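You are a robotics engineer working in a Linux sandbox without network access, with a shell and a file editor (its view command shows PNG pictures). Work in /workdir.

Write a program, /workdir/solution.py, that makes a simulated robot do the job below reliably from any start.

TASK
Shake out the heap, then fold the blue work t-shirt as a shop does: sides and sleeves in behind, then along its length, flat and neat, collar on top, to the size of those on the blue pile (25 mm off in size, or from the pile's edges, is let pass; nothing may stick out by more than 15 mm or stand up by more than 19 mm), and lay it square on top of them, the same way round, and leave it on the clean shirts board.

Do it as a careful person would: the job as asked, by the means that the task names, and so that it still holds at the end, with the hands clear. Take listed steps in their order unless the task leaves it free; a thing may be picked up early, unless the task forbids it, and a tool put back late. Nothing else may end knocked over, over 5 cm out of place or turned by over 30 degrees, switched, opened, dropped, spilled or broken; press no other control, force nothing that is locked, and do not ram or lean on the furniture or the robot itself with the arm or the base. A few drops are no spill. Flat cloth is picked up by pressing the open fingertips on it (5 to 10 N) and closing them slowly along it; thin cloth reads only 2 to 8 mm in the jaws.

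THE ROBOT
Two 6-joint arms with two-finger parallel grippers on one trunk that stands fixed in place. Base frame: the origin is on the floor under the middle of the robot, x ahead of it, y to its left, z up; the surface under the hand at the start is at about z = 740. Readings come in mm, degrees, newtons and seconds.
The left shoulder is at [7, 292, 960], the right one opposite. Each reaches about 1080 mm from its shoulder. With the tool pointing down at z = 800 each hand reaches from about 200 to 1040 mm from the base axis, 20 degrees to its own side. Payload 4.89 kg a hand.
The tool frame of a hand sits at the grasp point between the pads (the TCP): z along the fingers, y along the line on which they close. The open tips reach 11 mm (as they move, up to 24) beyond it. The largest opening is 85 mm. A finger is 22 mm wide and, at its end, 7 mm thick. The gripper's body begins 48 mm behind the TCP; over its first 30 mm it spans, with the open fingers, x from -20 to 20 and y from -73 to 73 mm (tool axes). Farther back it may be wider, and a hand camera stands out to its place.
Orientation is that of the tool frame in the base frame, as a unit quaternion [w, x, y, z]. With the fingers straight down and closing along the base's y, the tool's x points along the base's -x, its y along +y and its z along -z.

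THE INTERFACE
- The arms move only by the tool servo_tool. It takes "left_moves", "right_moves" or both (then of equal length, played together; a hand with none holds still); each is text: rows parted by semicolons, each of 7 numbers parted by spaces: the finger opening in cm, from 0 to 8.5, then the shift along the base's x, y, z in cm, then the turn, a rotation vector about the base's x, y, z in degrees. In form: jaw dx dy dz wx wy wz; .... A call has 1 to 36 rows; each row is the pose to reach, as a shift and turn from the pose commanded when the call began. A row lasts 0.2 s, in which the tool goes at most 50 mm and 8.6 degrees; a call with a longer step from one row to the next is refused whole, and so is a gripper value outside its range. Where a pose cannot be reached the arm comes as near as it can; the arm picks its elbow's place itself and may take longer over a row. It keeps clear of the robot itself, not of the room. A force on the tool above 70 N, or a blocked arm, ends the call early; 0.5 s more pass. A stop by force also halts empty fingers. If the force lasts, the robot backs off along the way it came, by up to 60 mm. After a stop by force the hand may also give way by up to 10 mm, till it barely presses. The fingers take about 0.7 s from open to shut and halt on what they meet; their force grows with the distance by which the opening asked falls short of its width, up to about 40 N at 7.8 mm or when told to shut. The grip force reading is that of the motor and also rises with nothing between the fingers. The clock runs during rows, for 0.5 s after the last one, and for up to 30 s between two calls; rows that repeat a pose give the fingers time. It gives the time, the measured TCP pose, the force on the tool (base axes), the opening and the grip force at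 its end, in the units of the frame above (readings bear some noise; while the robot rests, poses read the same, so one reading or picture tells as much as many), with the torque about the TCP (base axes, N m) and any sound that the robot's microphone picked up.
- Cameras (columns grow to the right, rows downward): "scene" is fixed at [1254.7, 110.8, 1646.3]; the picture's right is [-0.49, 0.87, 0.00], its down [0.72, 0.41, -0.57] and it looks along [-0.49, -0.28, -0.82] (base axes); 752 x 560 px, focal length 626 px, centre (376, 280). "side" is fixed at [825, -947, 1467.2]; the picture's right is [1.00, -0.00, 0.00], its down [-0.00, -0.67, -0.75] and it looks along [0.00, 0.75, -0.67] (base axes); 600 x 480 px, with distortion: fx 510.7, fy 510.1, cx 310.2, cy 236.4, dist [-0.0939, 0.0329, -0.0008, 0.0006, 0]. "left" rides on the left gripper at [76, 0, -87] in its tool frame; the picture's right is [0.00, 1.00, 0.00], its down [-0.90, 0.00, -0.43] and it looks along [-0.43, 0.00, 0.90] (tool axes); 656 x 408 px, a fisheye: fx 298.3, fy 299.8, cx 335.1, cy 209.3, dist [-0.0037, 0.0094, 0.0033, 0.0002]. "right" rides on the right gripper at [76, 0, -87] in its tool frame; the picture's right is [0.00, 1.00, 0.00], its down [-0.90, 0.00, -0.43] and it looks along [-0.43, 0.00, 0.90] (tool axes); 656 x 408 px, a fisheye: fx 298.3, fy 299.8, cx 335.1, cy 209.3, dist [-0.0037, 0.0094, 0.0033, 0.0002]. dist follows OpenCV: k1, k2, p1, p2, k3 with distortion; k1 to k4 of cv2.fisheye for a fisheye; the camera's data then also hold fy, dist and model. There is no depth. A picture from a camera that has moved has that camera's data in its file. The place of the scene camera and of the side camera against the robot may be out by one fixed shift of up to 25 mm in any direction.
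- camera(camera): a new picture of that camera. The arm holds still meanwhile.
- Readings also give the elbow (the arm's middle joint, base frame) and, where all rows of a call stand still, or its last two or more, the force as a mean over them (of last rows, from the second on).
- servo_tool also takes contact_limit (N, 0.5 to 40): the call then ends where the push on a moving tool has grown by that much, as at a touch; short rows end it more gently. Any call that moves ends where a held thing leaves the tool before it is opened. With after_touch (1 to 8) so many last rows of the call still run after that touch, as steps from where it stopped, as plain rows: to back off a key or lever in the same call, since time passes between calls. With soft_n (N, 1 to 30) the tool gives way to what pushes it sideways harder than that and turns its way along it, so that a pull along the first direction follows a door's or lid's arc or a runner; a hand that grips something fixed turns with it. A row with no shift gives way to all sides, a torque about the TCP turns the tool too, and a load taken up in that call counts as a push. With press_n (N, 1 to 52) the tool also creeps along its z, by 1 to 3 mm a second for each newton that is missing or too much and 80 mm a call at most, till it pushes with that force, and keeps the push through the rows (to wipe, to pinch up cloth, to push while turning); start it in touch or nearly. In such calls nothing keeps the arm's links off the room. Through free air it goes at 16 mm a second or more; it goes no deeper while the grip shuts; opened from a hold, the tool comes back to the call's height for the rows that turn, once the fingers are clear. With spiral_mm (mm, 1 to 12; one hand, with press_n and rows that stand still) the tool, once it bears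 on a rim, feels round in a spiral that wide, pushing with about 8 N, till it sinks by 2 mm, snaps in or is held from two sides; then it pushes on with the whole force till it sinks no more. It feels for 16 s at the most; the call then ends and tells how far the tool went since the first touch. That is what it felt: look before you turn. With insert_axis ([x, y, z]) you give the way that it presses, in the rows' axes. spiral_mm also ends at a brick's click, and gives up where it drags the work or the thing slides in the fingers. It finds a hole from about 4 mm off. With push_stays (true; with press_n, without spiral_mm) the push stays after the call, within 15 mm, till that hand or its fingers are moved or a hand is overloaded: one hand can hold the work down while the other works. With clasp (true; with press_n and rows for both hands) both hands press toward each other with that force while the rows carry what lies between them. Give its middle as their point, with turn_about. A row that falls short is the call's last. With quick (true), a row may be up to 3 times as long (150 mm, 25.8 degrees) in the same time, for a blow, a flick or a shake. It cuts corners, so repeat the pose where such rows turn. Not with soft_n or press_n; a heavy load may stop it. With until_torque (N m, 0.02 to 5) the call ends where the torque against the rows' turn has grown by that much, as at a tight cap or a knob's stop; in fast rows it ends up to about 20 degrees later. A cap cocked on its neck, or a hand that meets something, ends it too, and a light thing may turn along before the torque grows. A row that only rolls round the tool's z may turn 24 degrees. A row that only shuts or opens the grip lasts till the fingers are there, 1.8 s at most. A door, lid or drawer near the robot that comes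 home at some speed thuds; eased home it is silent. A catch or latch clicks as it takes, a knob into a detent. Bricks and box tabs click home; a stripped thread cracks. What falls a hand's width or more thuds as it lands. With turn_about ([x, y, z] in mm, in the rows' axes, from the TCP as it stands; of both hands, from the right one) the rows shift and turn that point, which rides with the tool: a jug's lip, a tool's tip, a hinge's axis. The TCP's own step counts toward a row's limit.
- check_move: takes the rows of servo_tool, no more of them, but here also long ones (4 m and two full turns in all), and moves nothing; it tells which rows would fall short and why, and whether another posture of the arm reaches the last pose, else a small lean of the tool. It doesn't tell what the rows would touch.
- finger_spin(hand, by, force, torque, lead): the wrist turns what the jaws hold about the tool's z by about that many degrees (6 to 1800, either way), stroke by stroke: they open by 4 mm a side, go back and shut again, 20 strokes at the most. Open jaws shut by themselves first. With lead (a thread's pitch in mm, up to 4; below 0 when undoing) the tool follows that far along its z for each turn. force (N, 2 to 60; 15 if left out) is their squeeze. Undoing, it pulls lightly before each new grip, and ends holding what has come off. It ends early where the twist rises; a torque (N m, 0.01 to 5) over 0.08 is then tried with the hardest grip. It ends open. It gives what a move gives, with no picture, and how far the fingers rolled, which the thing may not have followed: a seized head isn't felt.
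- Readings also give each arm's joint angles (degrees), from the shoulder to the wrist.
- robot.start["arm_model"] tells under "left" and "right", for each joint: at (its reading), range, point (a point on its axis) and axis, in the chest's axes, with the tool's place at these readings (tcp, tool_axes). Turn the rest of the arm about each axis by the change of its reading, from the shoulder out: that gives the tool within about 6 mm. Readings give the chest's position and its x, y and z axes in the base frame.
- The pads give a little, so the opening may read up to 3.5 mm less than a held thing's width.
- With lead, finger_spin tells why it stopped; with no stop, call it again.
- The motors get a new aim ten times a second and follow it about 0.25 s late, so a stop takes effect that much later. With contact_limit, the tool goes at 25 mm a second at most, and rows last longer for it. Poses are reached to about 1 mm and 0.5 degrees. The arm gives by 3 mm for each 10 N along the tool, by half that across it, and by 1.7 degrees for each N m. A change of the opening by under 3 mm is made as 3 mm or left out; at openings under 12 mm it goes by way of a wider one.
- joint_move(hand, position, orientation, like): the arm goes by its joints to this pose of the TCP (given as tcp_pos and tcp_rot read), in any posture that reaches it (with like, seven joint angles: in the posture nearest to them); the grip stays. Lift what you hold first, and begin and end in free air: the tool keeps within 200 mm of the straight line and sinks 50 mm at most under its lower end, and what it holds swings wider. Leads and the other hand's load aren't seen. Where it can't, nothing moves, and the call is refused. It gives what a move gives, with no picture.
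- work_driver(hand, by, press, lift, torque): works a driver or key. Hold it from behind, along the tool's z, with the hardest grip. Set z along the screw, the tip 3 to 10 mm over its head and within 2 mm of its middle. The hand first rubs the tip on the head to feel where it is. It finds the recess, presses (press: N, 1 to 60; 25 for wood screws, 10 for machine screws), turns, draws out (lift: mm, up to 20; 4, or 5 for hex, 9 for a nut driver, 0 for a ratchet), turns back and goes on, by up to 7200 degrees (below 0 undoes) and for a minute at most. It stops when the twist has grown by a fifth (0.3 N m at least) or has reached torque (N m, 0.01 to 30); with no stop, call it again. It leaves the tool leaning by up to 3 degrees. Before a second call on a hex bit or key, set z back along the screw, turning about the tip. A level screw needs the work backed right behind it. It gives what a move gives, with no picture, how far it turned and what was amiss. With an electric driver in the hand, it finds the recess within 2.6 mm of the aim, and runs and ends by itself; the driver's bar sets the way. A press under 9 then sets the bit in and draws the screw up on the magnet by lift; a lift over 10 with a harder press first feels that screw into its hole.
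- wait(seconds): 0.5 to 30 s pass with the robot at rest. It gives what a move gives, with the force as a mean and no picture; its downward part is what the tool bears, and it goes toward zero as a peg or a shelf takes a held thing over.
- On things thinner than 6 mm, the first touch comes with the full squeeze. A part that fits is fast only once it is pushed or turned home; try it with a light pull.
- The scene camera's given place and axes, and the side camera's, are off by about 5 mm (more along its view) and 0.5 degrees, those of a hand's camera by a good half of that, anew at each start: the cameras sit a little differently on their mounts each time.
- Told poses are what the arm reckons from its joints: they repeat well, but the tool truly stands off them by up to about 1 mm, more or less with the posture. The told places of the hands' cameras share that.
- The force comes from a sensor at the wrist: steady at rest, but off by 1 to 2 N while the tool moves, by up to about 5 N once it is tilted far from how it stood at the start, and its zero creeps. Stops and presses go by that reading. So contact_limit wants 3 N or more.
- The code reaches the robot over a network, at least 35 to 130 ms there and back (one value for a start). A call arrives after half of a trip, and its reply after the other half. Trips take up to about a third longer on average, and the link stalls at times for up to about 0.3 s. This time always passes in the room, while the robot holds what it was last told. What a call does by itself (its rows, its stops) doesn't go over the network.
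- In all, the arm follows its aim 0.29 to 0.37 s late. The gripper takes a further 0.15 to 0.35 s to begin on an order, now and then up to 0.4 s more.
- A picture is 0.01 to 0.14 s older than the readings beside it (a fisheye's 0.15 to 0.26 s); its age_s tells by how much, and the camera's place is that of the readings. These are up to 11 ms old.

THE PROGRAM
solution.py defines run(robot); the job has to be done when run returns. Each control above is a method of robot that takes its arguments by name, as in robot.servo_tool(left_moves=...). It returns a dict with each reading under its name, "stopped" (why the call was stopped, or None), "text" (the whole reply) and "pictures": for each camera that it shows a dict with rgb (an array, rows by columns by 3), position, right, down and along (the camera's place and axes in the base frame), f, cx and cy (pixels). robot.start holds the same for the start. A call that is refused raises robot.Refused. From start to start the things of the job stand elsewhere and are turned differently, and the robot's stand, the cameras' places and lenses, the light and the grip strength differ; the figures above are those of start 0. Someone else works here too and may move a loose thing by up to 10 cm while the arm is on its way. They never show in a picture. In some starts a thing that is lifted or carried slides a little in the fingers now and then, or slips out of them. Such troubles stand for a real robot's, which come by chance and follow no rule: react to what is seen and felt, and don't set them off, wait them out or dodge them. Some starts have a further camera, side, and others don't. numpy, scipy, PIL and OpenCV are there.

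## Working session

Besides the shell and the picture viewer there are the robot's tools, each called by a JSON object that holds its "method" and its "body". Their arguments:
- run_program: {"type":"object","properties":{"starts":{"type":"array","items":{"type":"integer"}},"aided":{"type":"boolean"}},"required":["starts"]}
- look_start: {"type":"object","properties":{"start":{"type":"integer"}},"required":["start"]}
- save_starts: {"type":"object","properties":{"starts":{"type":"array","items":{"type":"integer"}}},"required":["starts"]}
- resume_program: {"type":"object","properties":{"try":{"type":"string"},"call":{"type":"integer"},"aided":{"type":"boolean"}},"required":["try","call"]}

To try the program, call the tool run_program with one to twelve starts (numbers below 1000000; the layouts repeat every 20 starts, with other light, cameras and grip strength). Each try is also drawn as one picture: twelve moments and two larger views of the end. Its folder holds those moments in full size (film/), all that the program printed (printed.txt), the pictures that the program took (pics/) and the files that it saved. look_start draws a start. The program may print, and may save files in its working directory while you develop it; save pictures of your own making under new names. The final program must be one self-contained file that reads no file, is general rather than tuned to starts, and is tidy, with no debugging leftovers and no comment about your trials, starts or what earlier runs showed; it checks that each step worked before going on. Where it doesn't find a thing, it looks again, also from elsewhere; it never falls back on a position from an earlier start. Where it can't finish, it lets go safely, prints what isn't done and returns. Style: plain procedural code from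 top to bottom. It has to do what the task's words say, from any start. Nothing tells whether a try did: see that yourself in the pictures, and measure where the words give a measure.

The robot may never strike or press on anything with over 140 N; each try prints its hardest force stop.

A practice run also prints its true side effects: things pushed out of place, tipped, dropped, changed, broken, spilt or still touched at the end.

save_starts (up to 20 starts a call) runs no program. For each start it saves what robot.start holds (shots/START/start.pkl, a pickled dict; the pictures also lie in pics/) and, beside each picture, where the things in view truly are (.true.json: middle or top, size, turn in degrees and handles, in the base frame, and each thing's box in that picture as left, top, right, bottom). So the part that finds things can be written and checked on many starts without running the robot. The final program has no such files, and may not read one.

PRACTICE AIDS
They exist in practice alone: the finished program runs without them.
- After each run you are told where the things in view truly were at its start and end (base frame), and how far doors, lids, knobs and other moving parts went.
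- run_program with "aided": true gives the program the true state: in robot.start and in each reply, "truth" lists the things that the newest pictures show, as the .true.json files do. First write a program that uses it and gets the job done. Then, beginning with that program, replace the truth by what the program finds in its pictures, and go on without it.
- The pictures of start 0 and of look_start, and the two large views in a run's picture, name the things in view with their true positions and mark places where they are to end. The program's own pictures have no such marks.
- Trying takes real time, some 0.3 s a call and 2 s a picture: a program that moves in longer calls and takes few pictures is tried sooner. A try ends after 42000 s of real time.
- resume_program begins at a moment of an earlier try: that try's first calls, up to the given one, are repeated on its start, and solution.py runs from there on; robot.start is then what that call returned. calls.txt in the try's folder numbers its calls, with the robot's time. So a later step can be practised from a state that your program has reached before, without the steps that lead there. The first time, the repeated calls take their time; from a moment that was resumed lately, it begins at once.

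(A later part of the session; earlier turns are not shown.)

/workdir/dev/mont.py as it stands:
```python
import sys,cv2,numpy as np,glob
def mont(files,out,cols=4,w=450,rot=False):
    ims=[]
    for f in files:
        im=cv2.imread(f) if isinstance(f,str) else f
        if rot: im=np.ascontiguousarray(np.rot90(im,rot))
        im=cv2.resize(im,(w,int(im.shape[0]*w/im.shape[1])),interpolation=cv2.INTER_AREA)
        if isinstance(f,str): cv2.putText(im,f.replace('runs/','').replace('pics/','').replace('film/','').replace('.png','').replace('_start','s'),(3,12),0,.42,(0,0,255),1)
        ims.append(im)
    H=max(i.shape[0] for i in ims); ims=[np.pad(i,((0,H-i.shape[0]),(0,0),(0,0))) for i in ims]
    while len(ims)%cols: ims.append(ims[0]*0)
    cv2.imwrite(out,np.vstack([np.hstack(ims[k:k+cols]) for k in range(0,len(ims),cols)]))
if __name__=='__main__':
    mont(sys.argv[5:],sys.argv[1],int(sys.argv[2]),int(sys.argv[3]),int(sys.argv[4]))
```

View /workdir/runs/011_start100/film.png

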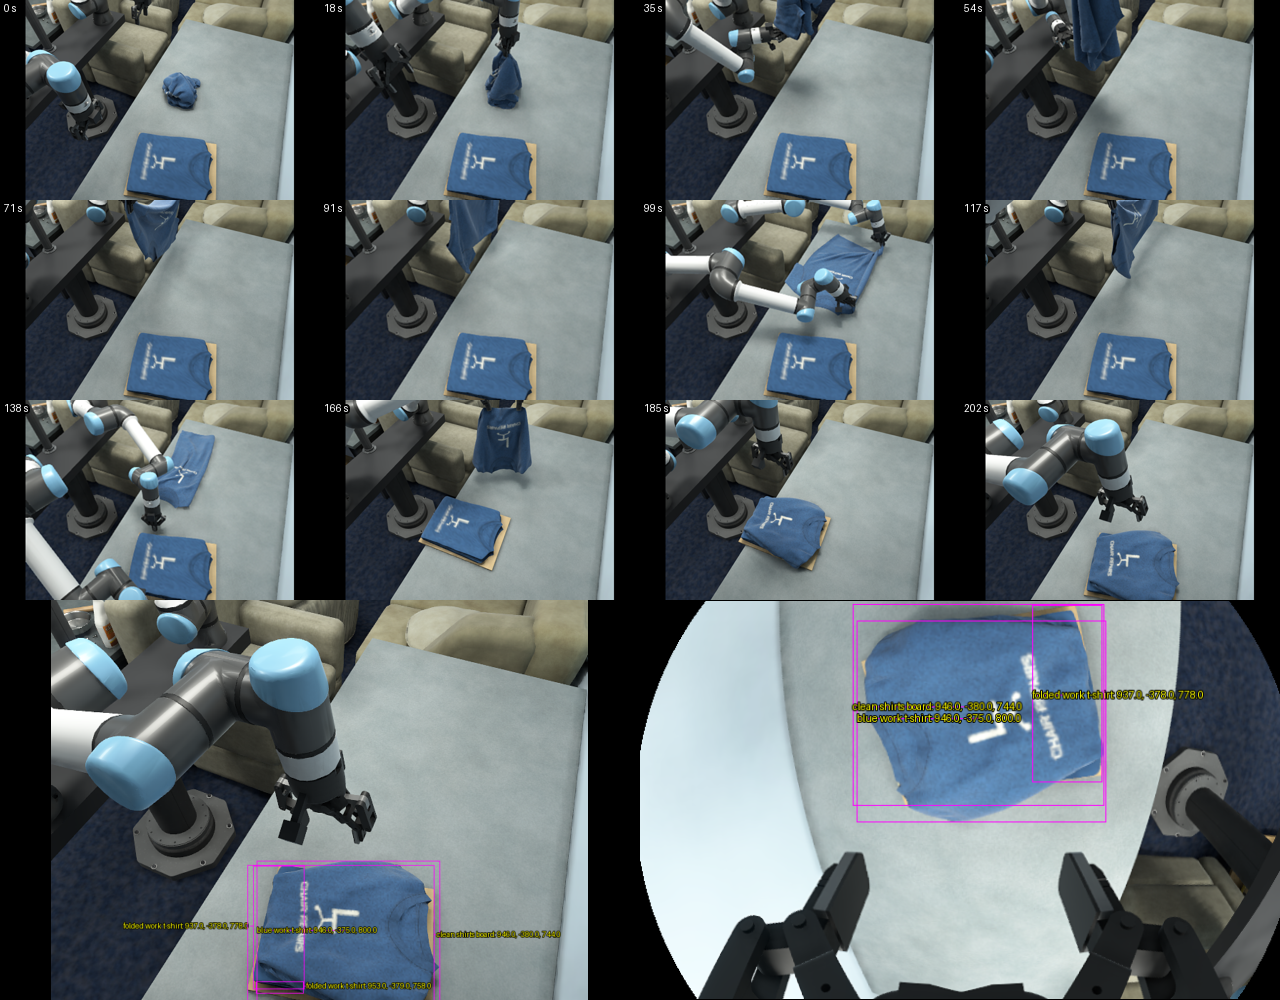

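```bash
cd /workdir; grep -v "^ *[0-9]* photo" runs/011_start100/log.txt | sed 's/ F\[[^]]*\]//g; s/{.quick.: True}/Q/' | cut -c1-190 | sed -n 8,200p; ls runs/011_start100 runs/011_start100/pics | tr '\n' ' '
```

```text
      pile 40.0 [ 937.  -381.8] 16.4 363 282
      pile 40.0 [ 937.4 -379.8] 16.5 367 284
      pile 37.700870657504794 [ 936.9 -380.9] 15.9 364 284
      pile 37.700870657504794 [ 937.2 -379.4] 16.4 368 285
      pile 36.12153212583002 [ 938.1 -379. ] 16.5 370 286
      edge 592.5 top 45.12153212583002 clear -165.741403329083
  7 [   27s t=9.0] shake_out>see_shirt>move Q l:[613,520,440,0,20,0] w85.0 g0 r:[613,60,440,0,20,0] w85.0 g0
         T [[917,45,743],[813,19,742],[904,162,752],[892,-22,741],[714,69,744]] 0.12 884.0
         T [[917,45,743],[813,19,742],[904,162,752],[892,-22,741],[714,69,744]] 0.12 884.0
 10 [   83s t=12.6] shake_out>grab_heap>move Q l:[829,41,75,-26,0,0] w39.9 g0 r:[613,-380,440,0,20,0] w85.0 g0
 11 [  301s t=16.1] shake_out>grab_heap>work_jaws  l:[830,41,76,-26,0,0] w5.2 g39 r:[613,-380,440,0,20,0] w85.0 g0
 12 [  380s t=17.7] shake_out>move Q l:[830,42,294,-26,3,-1] w5.2 g40 r:[613,-380,440,0,20,0] w85.0 g0
 13 [  481s t=20.2] take_diagonal>take_lowest>move Q l:[652,100,731,-45,29,-16] w5.2 g40 r:[697,-169,310,48,61,66] w85.0 g0
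 14 [  618s t=23.3] take_diagonal>take_lowest>shake Q l:[652,100,731,-45,29,-16] w5.2 g39 r:[697,-170,310,48,61,66] w85.0 g0
 15 [  703s t=25.0] take_diagonal>take_lowest>move Q l:[653,100,730,-45,29,-16] w5.2 g40 r:[698,-99,310,49,60,67] w85.0 g0
         T [[757,49,1252],[735,135,1166],[599,101,1031],[669,20,1105],[647,85,1113]] 0.09 1500.0
 17 [  770s t=26.3] shake_out>take_diagonal>take_lowest wait l:[653,100,730,-45,29,-16] w5.2 g40 r:[698,-100,310,49,60,67] w85.0 g0
         T [[757,50,1252],[735,135,1166],[599,100,1031],[669,19,1106],[648,85,1113]] 0.09 1500.0
      ends [[614.0, 104.0, 1037.0], [615.0, 104.0, 1037.0]]
 19 [  906s t=28.3] take_diagonal>take_lowest>move Q l:[653,100,730,-45,29,-16] w5.2 g40 r:[475,6,352,35,74,52] w85.0 g0
         T [[755,51,1251],[735,135,1167],[599,100,1031],[669,18,1106],[648,85,1113]] 0.09 1500.0
 21 [  980s t=29.6] shake_out>take_diagonal>take_lowest wait l:[653,100,730,-45,29,-16] w5.2 g40 r:[475,6,352,35,74,52] w85.0 g0
         T [[757,50,1252],[735,135,1166],[600,100,1031],[669,19,1106],[647,85,1113]] 0.09 1500.0
      ends [[612.0, 108.0, 1039.0], [612.0, 108.0, 1039.0]]
      end [ 614.  110. 1039.] share 1.01
 23 [ 1081s t=31.6] take_diagonal>take_lowest>move  l:[653,100,730,-45,29,-16] w5.2 g40 r:[630,122,323,35,74,51] w85.0 g0
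         T [[758,49,1252],[736,135,1166],[603,101,1031],[671,19,1106],[649,86,1113]] 0.08 1500.0
 25 [ 1264s t=34.9] take_diagonal>take_lowest>work_jaws  l:[653,100,730,-45,29,-16] w5.2 g40 r:[631,122,323,35,74,51] w2.4 g40
      length 408
 26 [ 1461s t=38.4] take_diagonal>hand_over>move Q l:[653,159,498,-60,0,0] w5.2 g40 r:[652,-100,640,45,15,8] w2.4 g40
 27 [ 1608s t=41.6] take_diagonal>hand_over>let_go  l:[652,158,567,-60,0,0] w85.0 g0 r:[652,-99,639,45,15,8] w2.4 g39
 28 [ 1780s t=44.9] take_diagonal>take_lowest>move Q l:[698,169,240,-48,60,-67] w85.0 g0 r:[652,-101,931,45,60,33] w2.4 g40
 29 [ 1937s t=48.0] take_diagonal>take_lowest>shake Q l:[699,169,240,-48,60,-67] w85.0 g0 r:[652,-100,930,45,60,33] w2.4 g40
 30 [ 2018s t=50.1] take_diagonal>take_lowest>move Q l:[697,100,240,-48,60,-67] w85.0 g0 r:[653,-101,930,45,60,33] w2.4 g40
         T [[596,-53,932],[699,-140,1172],[621,-134,1662],[643,-132,1031],[742,-72,1370]] 0.07 1708.0
 32 [ 2072s t=51.5] shake_out>take_diagonal>take_lowest wait l:[697,100,240,-48,60,-67] w85.0 g0 r:[653,-101,930,45,60,33] w2.4 g40
         T [[595,-53,933],[699,-140,1172],[621,-134,1662],[643,-132,1031],[742,-73,1370]] 0.07 1708.0
      ends [[590.0, -107.0, 948.0], [590.0, -107.0, 949.0]]
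 34 [ 2151s t=53.7] take_diagonal>take_lowest>move Q l:[451,-9,264,-35,74,-52] w85.0 g0 r:[653,-101,930,45,60,33] w2.4 g40
         T [[595,-53,932],[699,-140,1172],[621,-134,1662],[642,-132,1031],[742,-73,1370]] 0.07 1708.0
 36 [ 2200s t=55.0] shake_out>take_diagonal>take_lowest wait l:[451,-9,264,-35,74,-52] w85.0 g0 r:[653,-101,930,45,60,33] w2.4 g40
         T [[595,-53,932],[699,-140,1172],[621,-134,1662],[642,-132,1031],[742,-73,1370]] 0.07 1708.0
      ends [[620.0, -63.0, 942.0], [620.0, -63.0, 942.0]]
      end [596. -52. 941.] share 0.91
 38 [ 2307s t=57.9] take_diagonal>take_lowest>move  l:[612,-63,225,-35,74,-52] w85.0 g0 r:[652,-101,930,45,60,33] w2.4 g40
         T [[600,-57,932],[699,-140,1172],[621,-135,1662],[642,-132,1031],[742,-74,1370]] 0.06 1708.0
 40 [ 2557s t=64.7] take_diagonal>take_lowest>work_jaws  l:[612,-64,224,-35,74,-52] w3.5 g11 r:[652,-101,930,45,60,33] w2.4 g40
      length 708
 41 [ 2699s t=68.4] shake_out>lay_diagonal>move Q l:[632,593,540,-90,0,0] w3.5 g11 r:[633,-90,540,90,0,0] w2.4 g40
 42 [ 2773s t=70.7] shake_out>lay_diagonal>shake Q l:[633,593,540,-90,0,0] w3.5 g10 r:[633,-90,541,90,0,0] w2.4 g40
         T [[632,629,1286],[596,310,935],[640,-117,1317],[633,381,812],[639,32,965]] 0.16 1342.0
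 44 [ 2947s t=75.0] shake_out>lay_diagonal>move  l:[997,593,46,-90,9,1] w3.5 g10 r:[997,-90,45,90,17,6] w2.4 g40
 45 [ 3039s t=77.1] shake_out>lay_diagonal>let_go  l:[998,593,46,-90,9,1] w3.5 g11 r:[984,-95,86,90,17,6] w40.2 g0
 46 [ 3159s t=79.8] shake_out>see_shirt>move Q l:[997,593,46,-90,9,1] w3.5 g10 r:[613,130,441,0,20,0] w85.0 g0
         T [[996,629,793],[700,306,758],[988,-129,743],[632,382,741],[727,31,742]] 0.57 811.0
      collar [723.  16.  44.] error 1.21
 48 [ 3281s t=82.5] shake_out>pinch>move Q l:[997,593,46,-90,9,1] w3.5 g11 r:[645,204,2,44,0,0] w36.0 g0
 49 [ 3551s t=87.4] shake_out>pinch>work_jaws {'press_n': 7} l:[997,593,46,-90,9,1] w3.5 g11 r:[646,205,2,44,0,0] w3.5 g40
 50 [ 3710s t=90.7] spread_face_up>lay_from_side>move Q l:[593,575,589,-90,0,0] w3.5 g11 r:[592,15,586,90,9,7] w3.1 g40
 51 [ 3842s t=93.7] spread_face_up>lay_from_side>shake Q l:[593,575,590,-90,0,0] w3.5 g11 r:[593,15,586,90,9,7] w3.1 g40
         T [[590,610,1335],[608,572,957],[628,75,797],[571,93,1177],[608,-43,1156]] 0.13 1355.0
         T [[590,610,1335],[613,572,957],[628,75,797],[569,93,1177],[609,-43,1156]] 0.13 1355.0
 54 [ 4131s t=99.4] spread_face_up>lay_from_side>move  l:[1072,575,30,-90,26,4] w3.5 g11 r:[1022,15,30,90,35,16] w3.1 g40
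 55 [ 4233s t=101.5] spread_face_up>lay_from_side>let_go  l:[1052,572,70,-90,26,4] w39.5 g0 r:[997,3,65,90,35,16] w40.2 g0
 56 [ 4257s t=104.2] spread_face_up>see_shirt>move Q l:[613,501,441,0,20,0] w85.0 g0 r:[613,30,441,0,20,0] w85.0 g0
         T [[1038,589,748],[749,605,754],[576,83,678],[907,102,747],[886,-45,742]] 0.75 777.0
         T [[1038,589,748],[749,605,754],[576,83,678],[907,102,747],[886,-45,742]] 0.75 777.0
      collar [891. -62.  90.] error 1.29
      hem corner [752. 598.] [751. 601.] hem -17 side -109 from collar 678 flaw 7
      g span 583
 59 [ 4293s t=107.2] fold_sides>pinch>move Q l:[836,556,3,-107,0,0] w36.8 g0 r:[747,-18,3,90,0,0] w36.0 g0
 60 [ 4662s t=113.0] fold_sides>pinch>work_jaws {'press_n': 7} l:[836,556,3,-107,0,0] w3.8 g40 r:[748,-18,2,90,0,0] w2.4 g38
 61 [ 4842s t=116.9] fold_sides>move Q l:[691,575,526,-90,0,0] w3.5 g40 r:[691,-8,526,90,10,7] w2.4 g37
         T [[713,613,894],[665,599,1195],[657,54,1048],[723,79,795],[701,-33,1146]] 0.14 1282.0
         T [[712,613,894],[664,600,1196],[655,53,1048],[718,79,794],[699,-34,1146]] 0.14 1282.0
 64 [ 5157s t=123.7] fold_sides>move  l:[636,575,16,-90,45,0] w3.5 g40 r:[635,-8,16,90,45,0] w2.1 g38
 65 [ 5220s t=125.6] fold_sides>let_go  l:[604,575,47,-90,45,0] w23.4 g0 r:[603,-8,48,90,45,0] w24.1 g0
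 66 [ 5225s t=127.9] measure_strip>see_shirt>move Q l:[613,460,441,0,20,0] w84.7 g0 r:[612,140,440,0,20,0] w84.7 g0
         T [[840,609,741],[677,589,742],[850,53,747],[726,90,743],[759,-42,742]] 0.48 774.0
         T [[840,609,741],[677,589,742],[850,53,747],[726,90,743],[759,-42,742]] 0.48 774.0
      collar [761. -61.  85.] error 2.37
      strip near [132, 131, 129, 127, 125, 121, 119, 117, 116, 114, 109, 108, 108, 107, 108, 108, 106, 107, 110, 111, 114, 118, 121, 124, 127, 131, 134, 137, 140, 143, 147, 150, 151, 154, 15
         T [[840,609,741],[677,589,742],[850,53,747],[726,90,743],[759,-42,742]] 0.48 774.0
         T [[840,609,741],[677,589,742],[850,53,747],[726,90,743],[759,-42,742]] 0.48 774.0
 71 [ 5238s t=131.2] look_at_pile>over_pile>move Q l:[612,400,440,0,20,-1] w84.7 g0 r:[900,-370,400,90,10,1] w84.7 g0
         T [[840,609,741],[677,589,742],[850,53,747],[726,90,743],[759,-42,742]] 0.48 774.0
      pile 36.12153212583002 [ 937.5 -379.3] 15.9 368 284
      shift [ 738. -249.] 4 105 {'left': 12.375, 'right': 0.0}
 73 [ 5250s t=134.8] bring_board>shift_board>move Q l:[788,-238,58,-74,11,-15] w0.0 g31 r:[885,-577,56,106,-2,7] w0.0 g32
 74 [ 5259s t=137.7] bring_board>shift_board {'contact_limit': 8} l:[788,-238,5,-74,11,-15] w0.0 g31 r:[885,-578,2,106,-2,7] w0.0 g32
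 75 [ 5273s t=140.5] bring_board>shift_board {'press_n': 13, 'clasp': True} l:[795,-254,4,-74,11,-14] w0.0 g30 r:[880,-564,3,105,-2,6] w0.0 g30
 76 [ 5297s t=144.0] bring_board>shift_board {'turn_about': [56.439894370855086, 186.82574511371672, 0.0]} l:[623,-96,4,-86,8,-17] w0.0 g30 r:[643,-418,3,93,0,6] w0.0 g30
 77 [ 5305s t=145.7] bring_board>shift_board>move  l:[620,-87,154,-86,8,-17] w0.0 g31 r:[643,-426,153,94,-1,7] w0.0 g33
 78 [ 5312s t=148.4] look_at_pile>over_pile>move Q l:[612,400,441,0,20,0] w84.7 g0 r:[718,-239,400,90,0,0] w85.0 g0
         T [[840,609,741],[677,589,742],[850,53,747],[726,90,743],[759,-42,742]] 0.48 774.0
      pile 36.12153212583002 [ 735.9 -249.9] 4.1 372 286
 80 [ 5379s t=152.7] fold_onto_pile>pinch>move Q l:[852,305,4,-3,-8,1] w36.4 g0 r:[720,312,9,-3,30,-2] w36.0 g0
 81 [ 5915s t=161.8] fold_onto_pile>pinch>work_jaws {'press_n': 7} l:[852,305,5,-3,-8,0] w3.1 g37 r:[721,312,9,-3,30,-1] w5.9 g5
         T [[846,594,742],[684,582,742],[854,61,747],[727,92,741],[765,-37,742]] 0.46 774.0
         T [[846,594,742],[684,582,742],[854,61,747],[727,92,741],[765,-37,742]] 0.46 774.0
 84 [ 6158s t=165.9] fold_onto_pile>move  l:[817,204,434,22,4,-6] w3.1 g37 r:[694,153,434,22,18,7] w2.8 g40
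         T [[848,244,851],[631,146,867],[736,148,845],[808,201,867],[794,159,826]] 0.1 1190.0
         T [[845,249,851],[628,163,868],[732,151,843],[806,204,866],[790,168,825]] 0.1 1189.0
 87 [ 6444s t=170.7] fold_onto_pile>move  l:[935,-169,427,94,46,-39] w3.1 g37 r:[946,-302,427,94,19,23] w2.8 g40
         T [[915,-130,827],[910,-349,859],[958,-281,834],[927,-182,845],[950,-221,813]] 0.1 1181.0
         T [[919,-132,826],[917,-357,859],[960,-281,833],[930,-182,844],[948,-222,813]] 0.1 1181.0
 90 [ 6794s t=177.3] fold_onto_pile>move  l:[565,-196,64,94,46,-4] w3.1 g37 r:[574,-328,64,94,43,23] w2.8 g40
         T [[869,-103,789],[835,-365,799],[899,-295,789],[883,-170,789],[916,-214,789]] 0.32 827.0
         T [[869,-103,789],[835,-364,799],[899,-295,789],[883,-170,789],[916,-214,789]] 0.32 827.0
 93 [ 6909s t=180.3] fold_onto_pile>let_go  l:[539,-194,88,94,46,-4] w24.1 g0 r:[550,-340,88,94,43,23] w24.1 g0
 94 [ 6913s t=181.4] fold_onto_pile>move  l:[539,-194,158,94,46,-4] w24.1 g0 r:[549,-340,157,94,43,23] w24.1 g0
 95 [ 6921s t=184.3] over_pile>move Q l:[612,401,440,0,20,0] w85.0 g0 r:[717,-239,400,90,0,0] w85.0 g0
         T [[869,-103,789],[836,-365,798],[899,-295,789],[883,-170,789],[916,-214,790]] 0.32 827.0
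      pile 51.12153212583002 [ 751.3 -250.8] 4.6 397 348
         T [[869,-103,789],[836,-365,798],[899,-295,789],[883,-170,789],[916,-214,790]] 0.32 827.0
         T [[869,-103,789],[836,-365,798],[899,-295,789],[883,-170,789],[916,-214,790]] 0.32 827.0
      shift [ 938. -379.] 16 103 {'left': 12.546875, 'right': 0.0}
 99 [ 6938s t=187.6] bring_board>shift_board>move Q l:[621,-82,59,-86,8,-18] w0.0 g30 r:[644,-434,57,94,-1,7] w0.0 g32
100 [ 6951s t=190.5] bring_board>shift_board {'contact_limit': 8} l:[621,-80,4,-86,8,-17] w0.0 g31 r:[646,-434,3,94,-1,7] w0.0 g32
101 [ 6992s t=193.2] bring_board>shift_board {'press_n': 13, 'clasp': True} l:[623,-97,5,-86,8,-17] w0.0 g30 r:[646,-418,3,94,0,6] w0.0 g30
102 [ 7183s t=196.7] bring_board>shift_board {'turn_about': [90.21493357524048, 170.36534366720278, 0.0]} l:[796,-253,4,-74,11,-15] w0.0 g30 r:[883,-562,3,106,-2,6] w0.0 g30
103 [ 7205s t=198.6] bring_board>shift_board>move  l:[793,-243,154,-74,12,-17] w0.0 g31 r:[887,-571,153,106,-2,7] w0.0 g32
104 [ 7216s t=201.9] look_at_pile>over_pile>move Q l:[612,400,439,0,20,1] w85.0 g0 r:[900,-369,400,90,10,1] w85.0 g0
         T [[1038,-209,790],[1059,-472,798],[1107,-390,789],[1066,-271,789],[1107,-308,790]] 0.32 827.0
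      pile 36.12153212583002 [ 953.7 -379.7] 20.0 405 360
         T [[1038,-209,790],[1059,-472,798],[1107,-390,789],[1066,-271,789],[1107,-308,790]] 0.32 827.0
         T [[1038,-209,790],[1059,-472,798],[1107,-390,789],[1066,-271,789],[1107,-308,790]] 0.32 827.0
      end 12:01:27 cpu 6.1
runs/011_start100: calls.txt film film.png log.txt map01_002.png map02_006.png map03_006.png map04_006.png map05_006.png map06_006.png map07_009.png map16_047.png map17_058.png map18_068.png map19_072.png map20_079.png map21_096.png map22_105.png pics printed.txt solution.py tip08_016.png tip09_018.png tip10_020.png tip11_022.png tip12_031.png tip13_033.png tip14_035.png tip15_037.png  runs/011_start100/pics: 000_left.json 000_left.png 000_right.json 000_right.png 000_scene.json 000_scene.png 000_side.json 000_side.png 002_right.json 002_right.png 004_right.json 004_right.png 007_right.json 007_right.png 009_left.json 009_left.png 010_right.json 010_right.png 020_right.json 020_right.png 022_right.json 022_right.png 025_right.json 025_right.png 027_right.json 027_right.png 029_right.json 029_right.png 039_left.json 039_left.png 041_left.json 041_left.png 044_left.json 044_left.png 046_left.json 046_left.png 048_left.json 048_left.png 054_scene.json 054_scene.png 059_right.json 059_right.png 066_scene.json 066_scene.png 067_side.json 067_side.png 072_left.json 072_left.png 073_right.json 073_right.png 079_scene.json 079_scene.png 080_side.json 080_side.png 085_left.json 085_left.png 086_right.json 086_right.png 087_scene.json 087_scene.png 088_side.json 088_side.png 090_right.json 090_right.png 099_right.json 099_right.png 103_left.json 103_left.png 104_right.json 104_right.png 106_scene.json 106_scene.png 107_side.json 107_side.png 109_scene.json 109_scene.png 110_side.json 110_side.png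 112_scene.json 112_scene.png 113_side.json 113_side.png 117_right.json 117_right.png 118_scene.json 118_scene.png 119_side.json 119_side.png 127_right.json 127_right.png 128_scene.json 128_scene.png 129_side.json 129_side.png 
```

```bash
cd /workdir; for k in 114 117; do grep -B6 Traceback runs/011_start$k/log.txt | cut -c1-260; tail -n 3 runs/011_start$k/calls.txt | cut -c1-400; done
```

```text
         T [[845,609,742],[692,607,742],[858,59,754],[744,89,741],[772,-38,742]] 0.47 776.0
 77 [ 5562s t=149.8] shake_out>grab_heap>move {'quick': True} l:[765,269,75,-12,0,0] F[0.8,-0.3,0.3] w40.3 g0 r:[612,-381,439,0,20,0] F[-0.7,0.5,1.3] w85.1 g0
 78 [ 5568s t=152.3] shake_out>grab_heap>work_jaws  l:[765,269,75,-12,0,0] F[1.2,-0.8,-0.2] w0.0 g26 r:[612,-381,439,0,20,0] F[-0.7,0.6,1.3] w85.1 g0
 79 [ 5573s t=154.5] shake_out>grab_heap>move {'quick': True} l:[764,269,35,-12,0,0] F[0.8,0.1,0.1] w40.0 g0 r:[612,-379,440,0,20,0] F[-0.6,0.9,1.5] w85.1 g0
 80 [ 5580s t=156.9] shake_out>grab_heap>work_jaws  l:[765,269,35,-12,0,0] F[0.5,0.0,-0.3] w0.0 g29 r:[612,-379,440,0,20,0] F[-0.4,0.6,1.5] w85.1 g0
 81 [ 5612s t=158.4] grab_heap>pinch>move {'quick': True} l:[764,269,3,-12,0,0] F[0.6,0.1,3.9] w49.9 g0 r:[612,-379,440,0,20,0] F[-0.6,0.4,1.2] w85.1 g0
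      Traceback (most recent call last):
79 154.5 s servo_tool
80 156.9 s servo_tool
81 158.4 s servo_tool
 45 [ 3235s t=77.1] shake_out>lay_diagonal>let_go  l:[995,598,45,-90,8,2] F[-0.4,-0.2,-0.5] w3.9 g32 r:[982,-95,88,90,17,6] F[-1.1,-0.5,-0.5] w40.5 g0
 46 [ 3356s t=79.8] shake_out>see_shirt>move {'quick': True} l:[995,598,45,-90,8,2] F[0.0,0.5,-0.2] w3.9 g32 r:[609,131,440,0,20,0] F[-1.0,-0.9,0.8] w85.2 g0
 47 photo right
         T [[993,613,802],[695,309,754],[1000,-133,742],[628,378,741],[711,30,742]] 0.56 812.0
      collar [704.  19.  45.] error 0.95
 48 [ 3477s t=82.5] shake_out>pinch>move {'quick': True} l:[995,597,45,-90,8,2] F[-0.1,0.0,-1.0] w3.9 g32 r:[630,212,2,44,0,0] F[-0.6,0.3,1.1] w36.0 g0
      Traceback (most recent call last):
46 79.8 s servo_tool
47 79.9 s camera
48 82.5 s servo_tool
```

```bash
cd /workdir/runs/011_start100; python3 ../../dev/mont.py ../../v/a.png 2 760 0 map16_047.png map17_058.png map18_068.png map21_096.png; python3 ../../dev/mont.py ../../v/b.png 3 600 0 pics/079_scene.png pics/080_side.png pics/087_scene.png pics/088_side.png pics/103_left.png pics/104_right.png pics/106_scene.png pics/107_side.png pics/110_side.png pics/113_side.png pics/118_scene.png pics/119_side.png
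```

```text
(no output)
```

View /workdir/v/a.png

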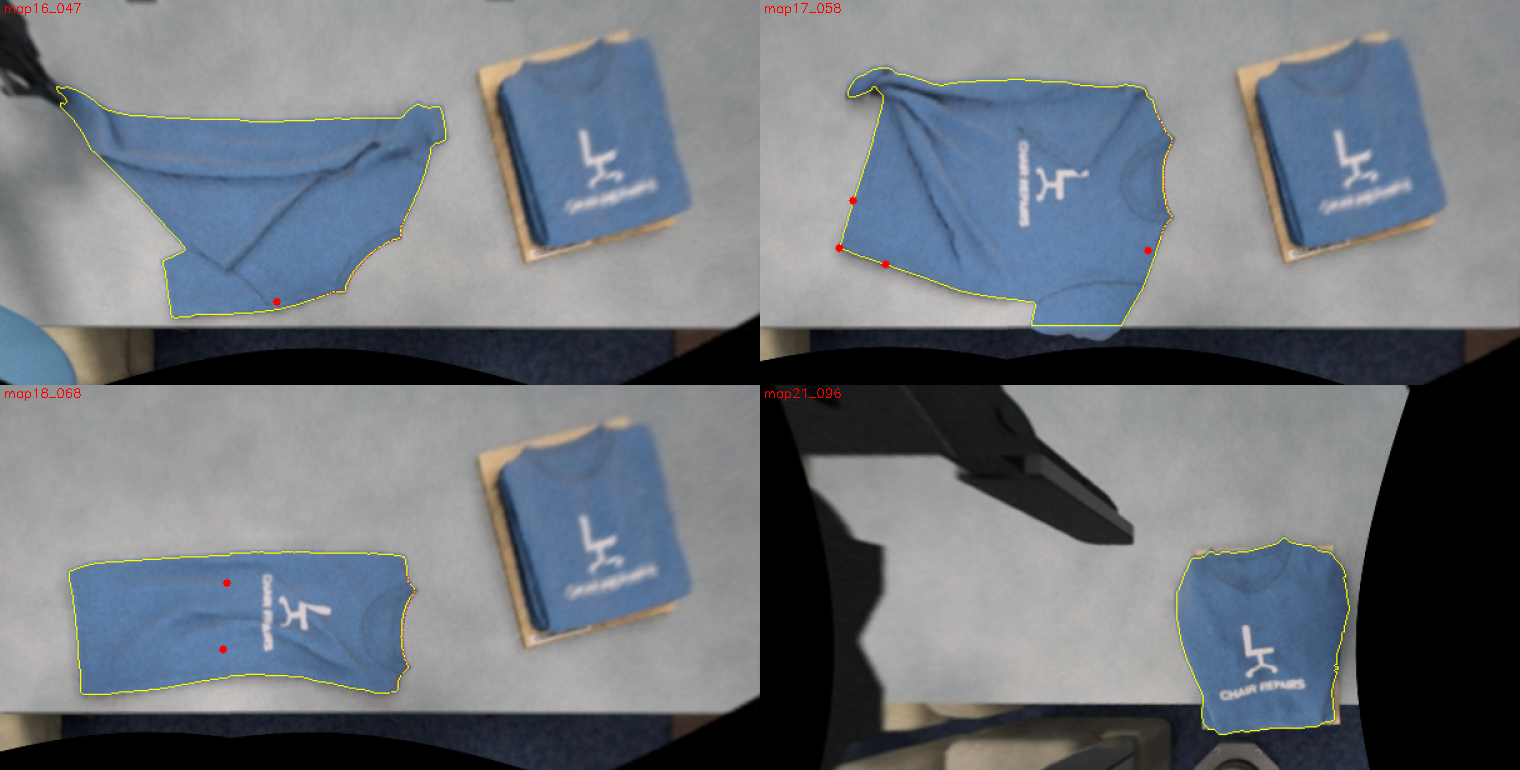

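View /workdir/v/b.png

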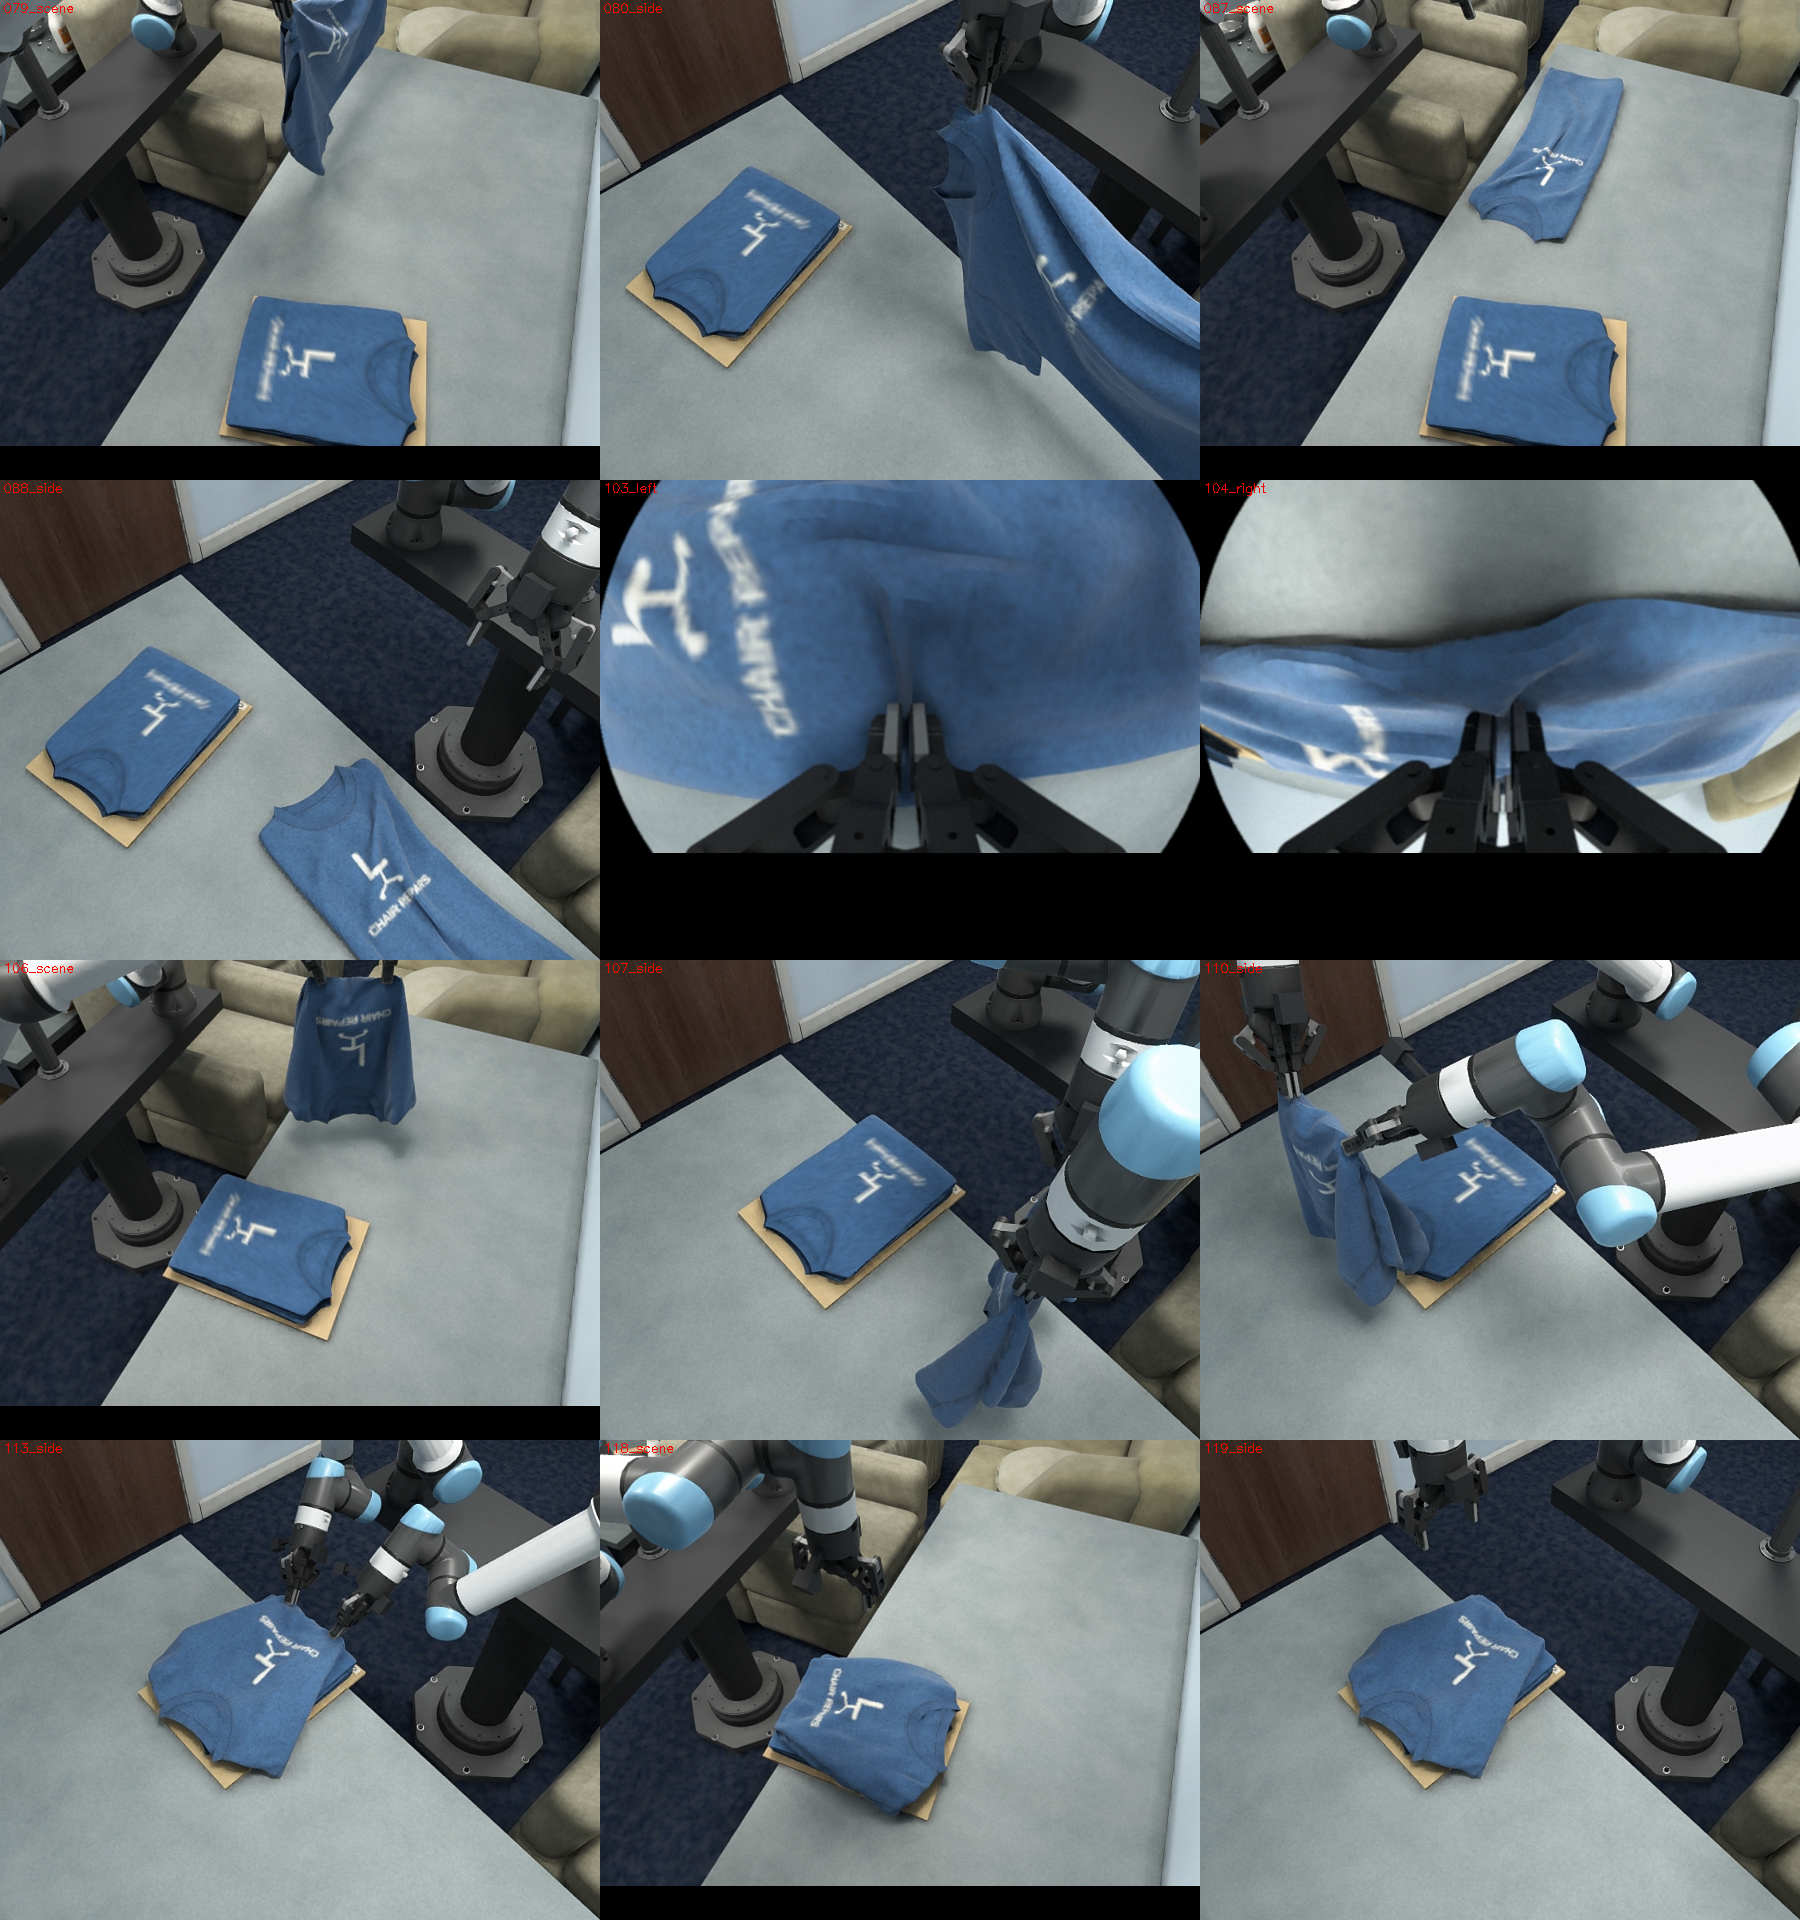

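```bash
cd /workdir/runs; for k in 103 104 112 113 114 115 116; do echo $k $(ls 011_start$k | grep map | tail -n +8); done; mkdir -p /tmp/m; rm -f /tmp/m/*; for k in 103 112 114 115 116; do for f in $(ls 011_start$k | grep map | tail -n +9); do python3 -c "
import cv2;im=cv2.imread('011_start$k/$f');cv2.imwrite('/tmp/m/${k}_$f',im[40:,30:400])"; done; done; ls /tmp/m
```

```text
103 map16_047.png map17_058.png map18_068.png map19_076.png map20_095.png
104 map16_047.png map17_058.png map18_069.png map19_077.png
112 map16_047.png map17_058.png map18_068.png map19_072.png map20_079.png
113 map16_047.png map17_058.png map18_066.png map19_084.png
114 map16_047.png map17_058.png map18_068.png map19_076.png
115 map16_047.png map21_071.png map22_082.png map23_093.png map24_103.png map25_107.png
116 map16_047.png map17_058.png map18_069.png map19_080.png map20_090.png map21_094.png map22_101.png
103_map17_058.png
103_map18_068.png
103_map19_076.png
103_map20_095.png
112_map17_058.png
112_map18_068.png
112_map19_072.png
112_map20_079.png
114_map17_058.png
114_map18_068.png
114_map19_076.png
115_map21_071.png
115_map22_082.png
115_map23_093.png
115_map24_103.png
115_map25_107.png
116_map17_058.png
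116_map18_069.png
116_map19_080.png
116_map20_090.png
116_map21_094.png
116_map22_101.png
```

```bash
cd /workdir/runs; for kf in 104/map17_058 104/map18_069 113/map17_058; do python3 -c "
import cv2;k,f='$kf'.split('/');im=cv2.imread(f'011_start{k}/{f}.png');cv2.imwrite(f'/tmp/m/{k}_{f}.png',im[40:,30:400])"; done; cd /tmp/m; python3 /workdir/dev/mont.py /workdir/v/a.png 4 480 0 103_map17_058.png 103_map18_068.png 112_map17_058.png 112_map18_068.png 114_map17_058.png 114_map18_068.png 104_map17_058.png 104_map18_069.png 115_map21_071.png 115_map22_082.png 115_map23_093.png 115_map24_103.png 116_map17_058.png 116_map18_069.png 116_map19_080.png 116_map20_090.png 113_map17_058.png 103_map20_095.png
```

```text
(no output)
```

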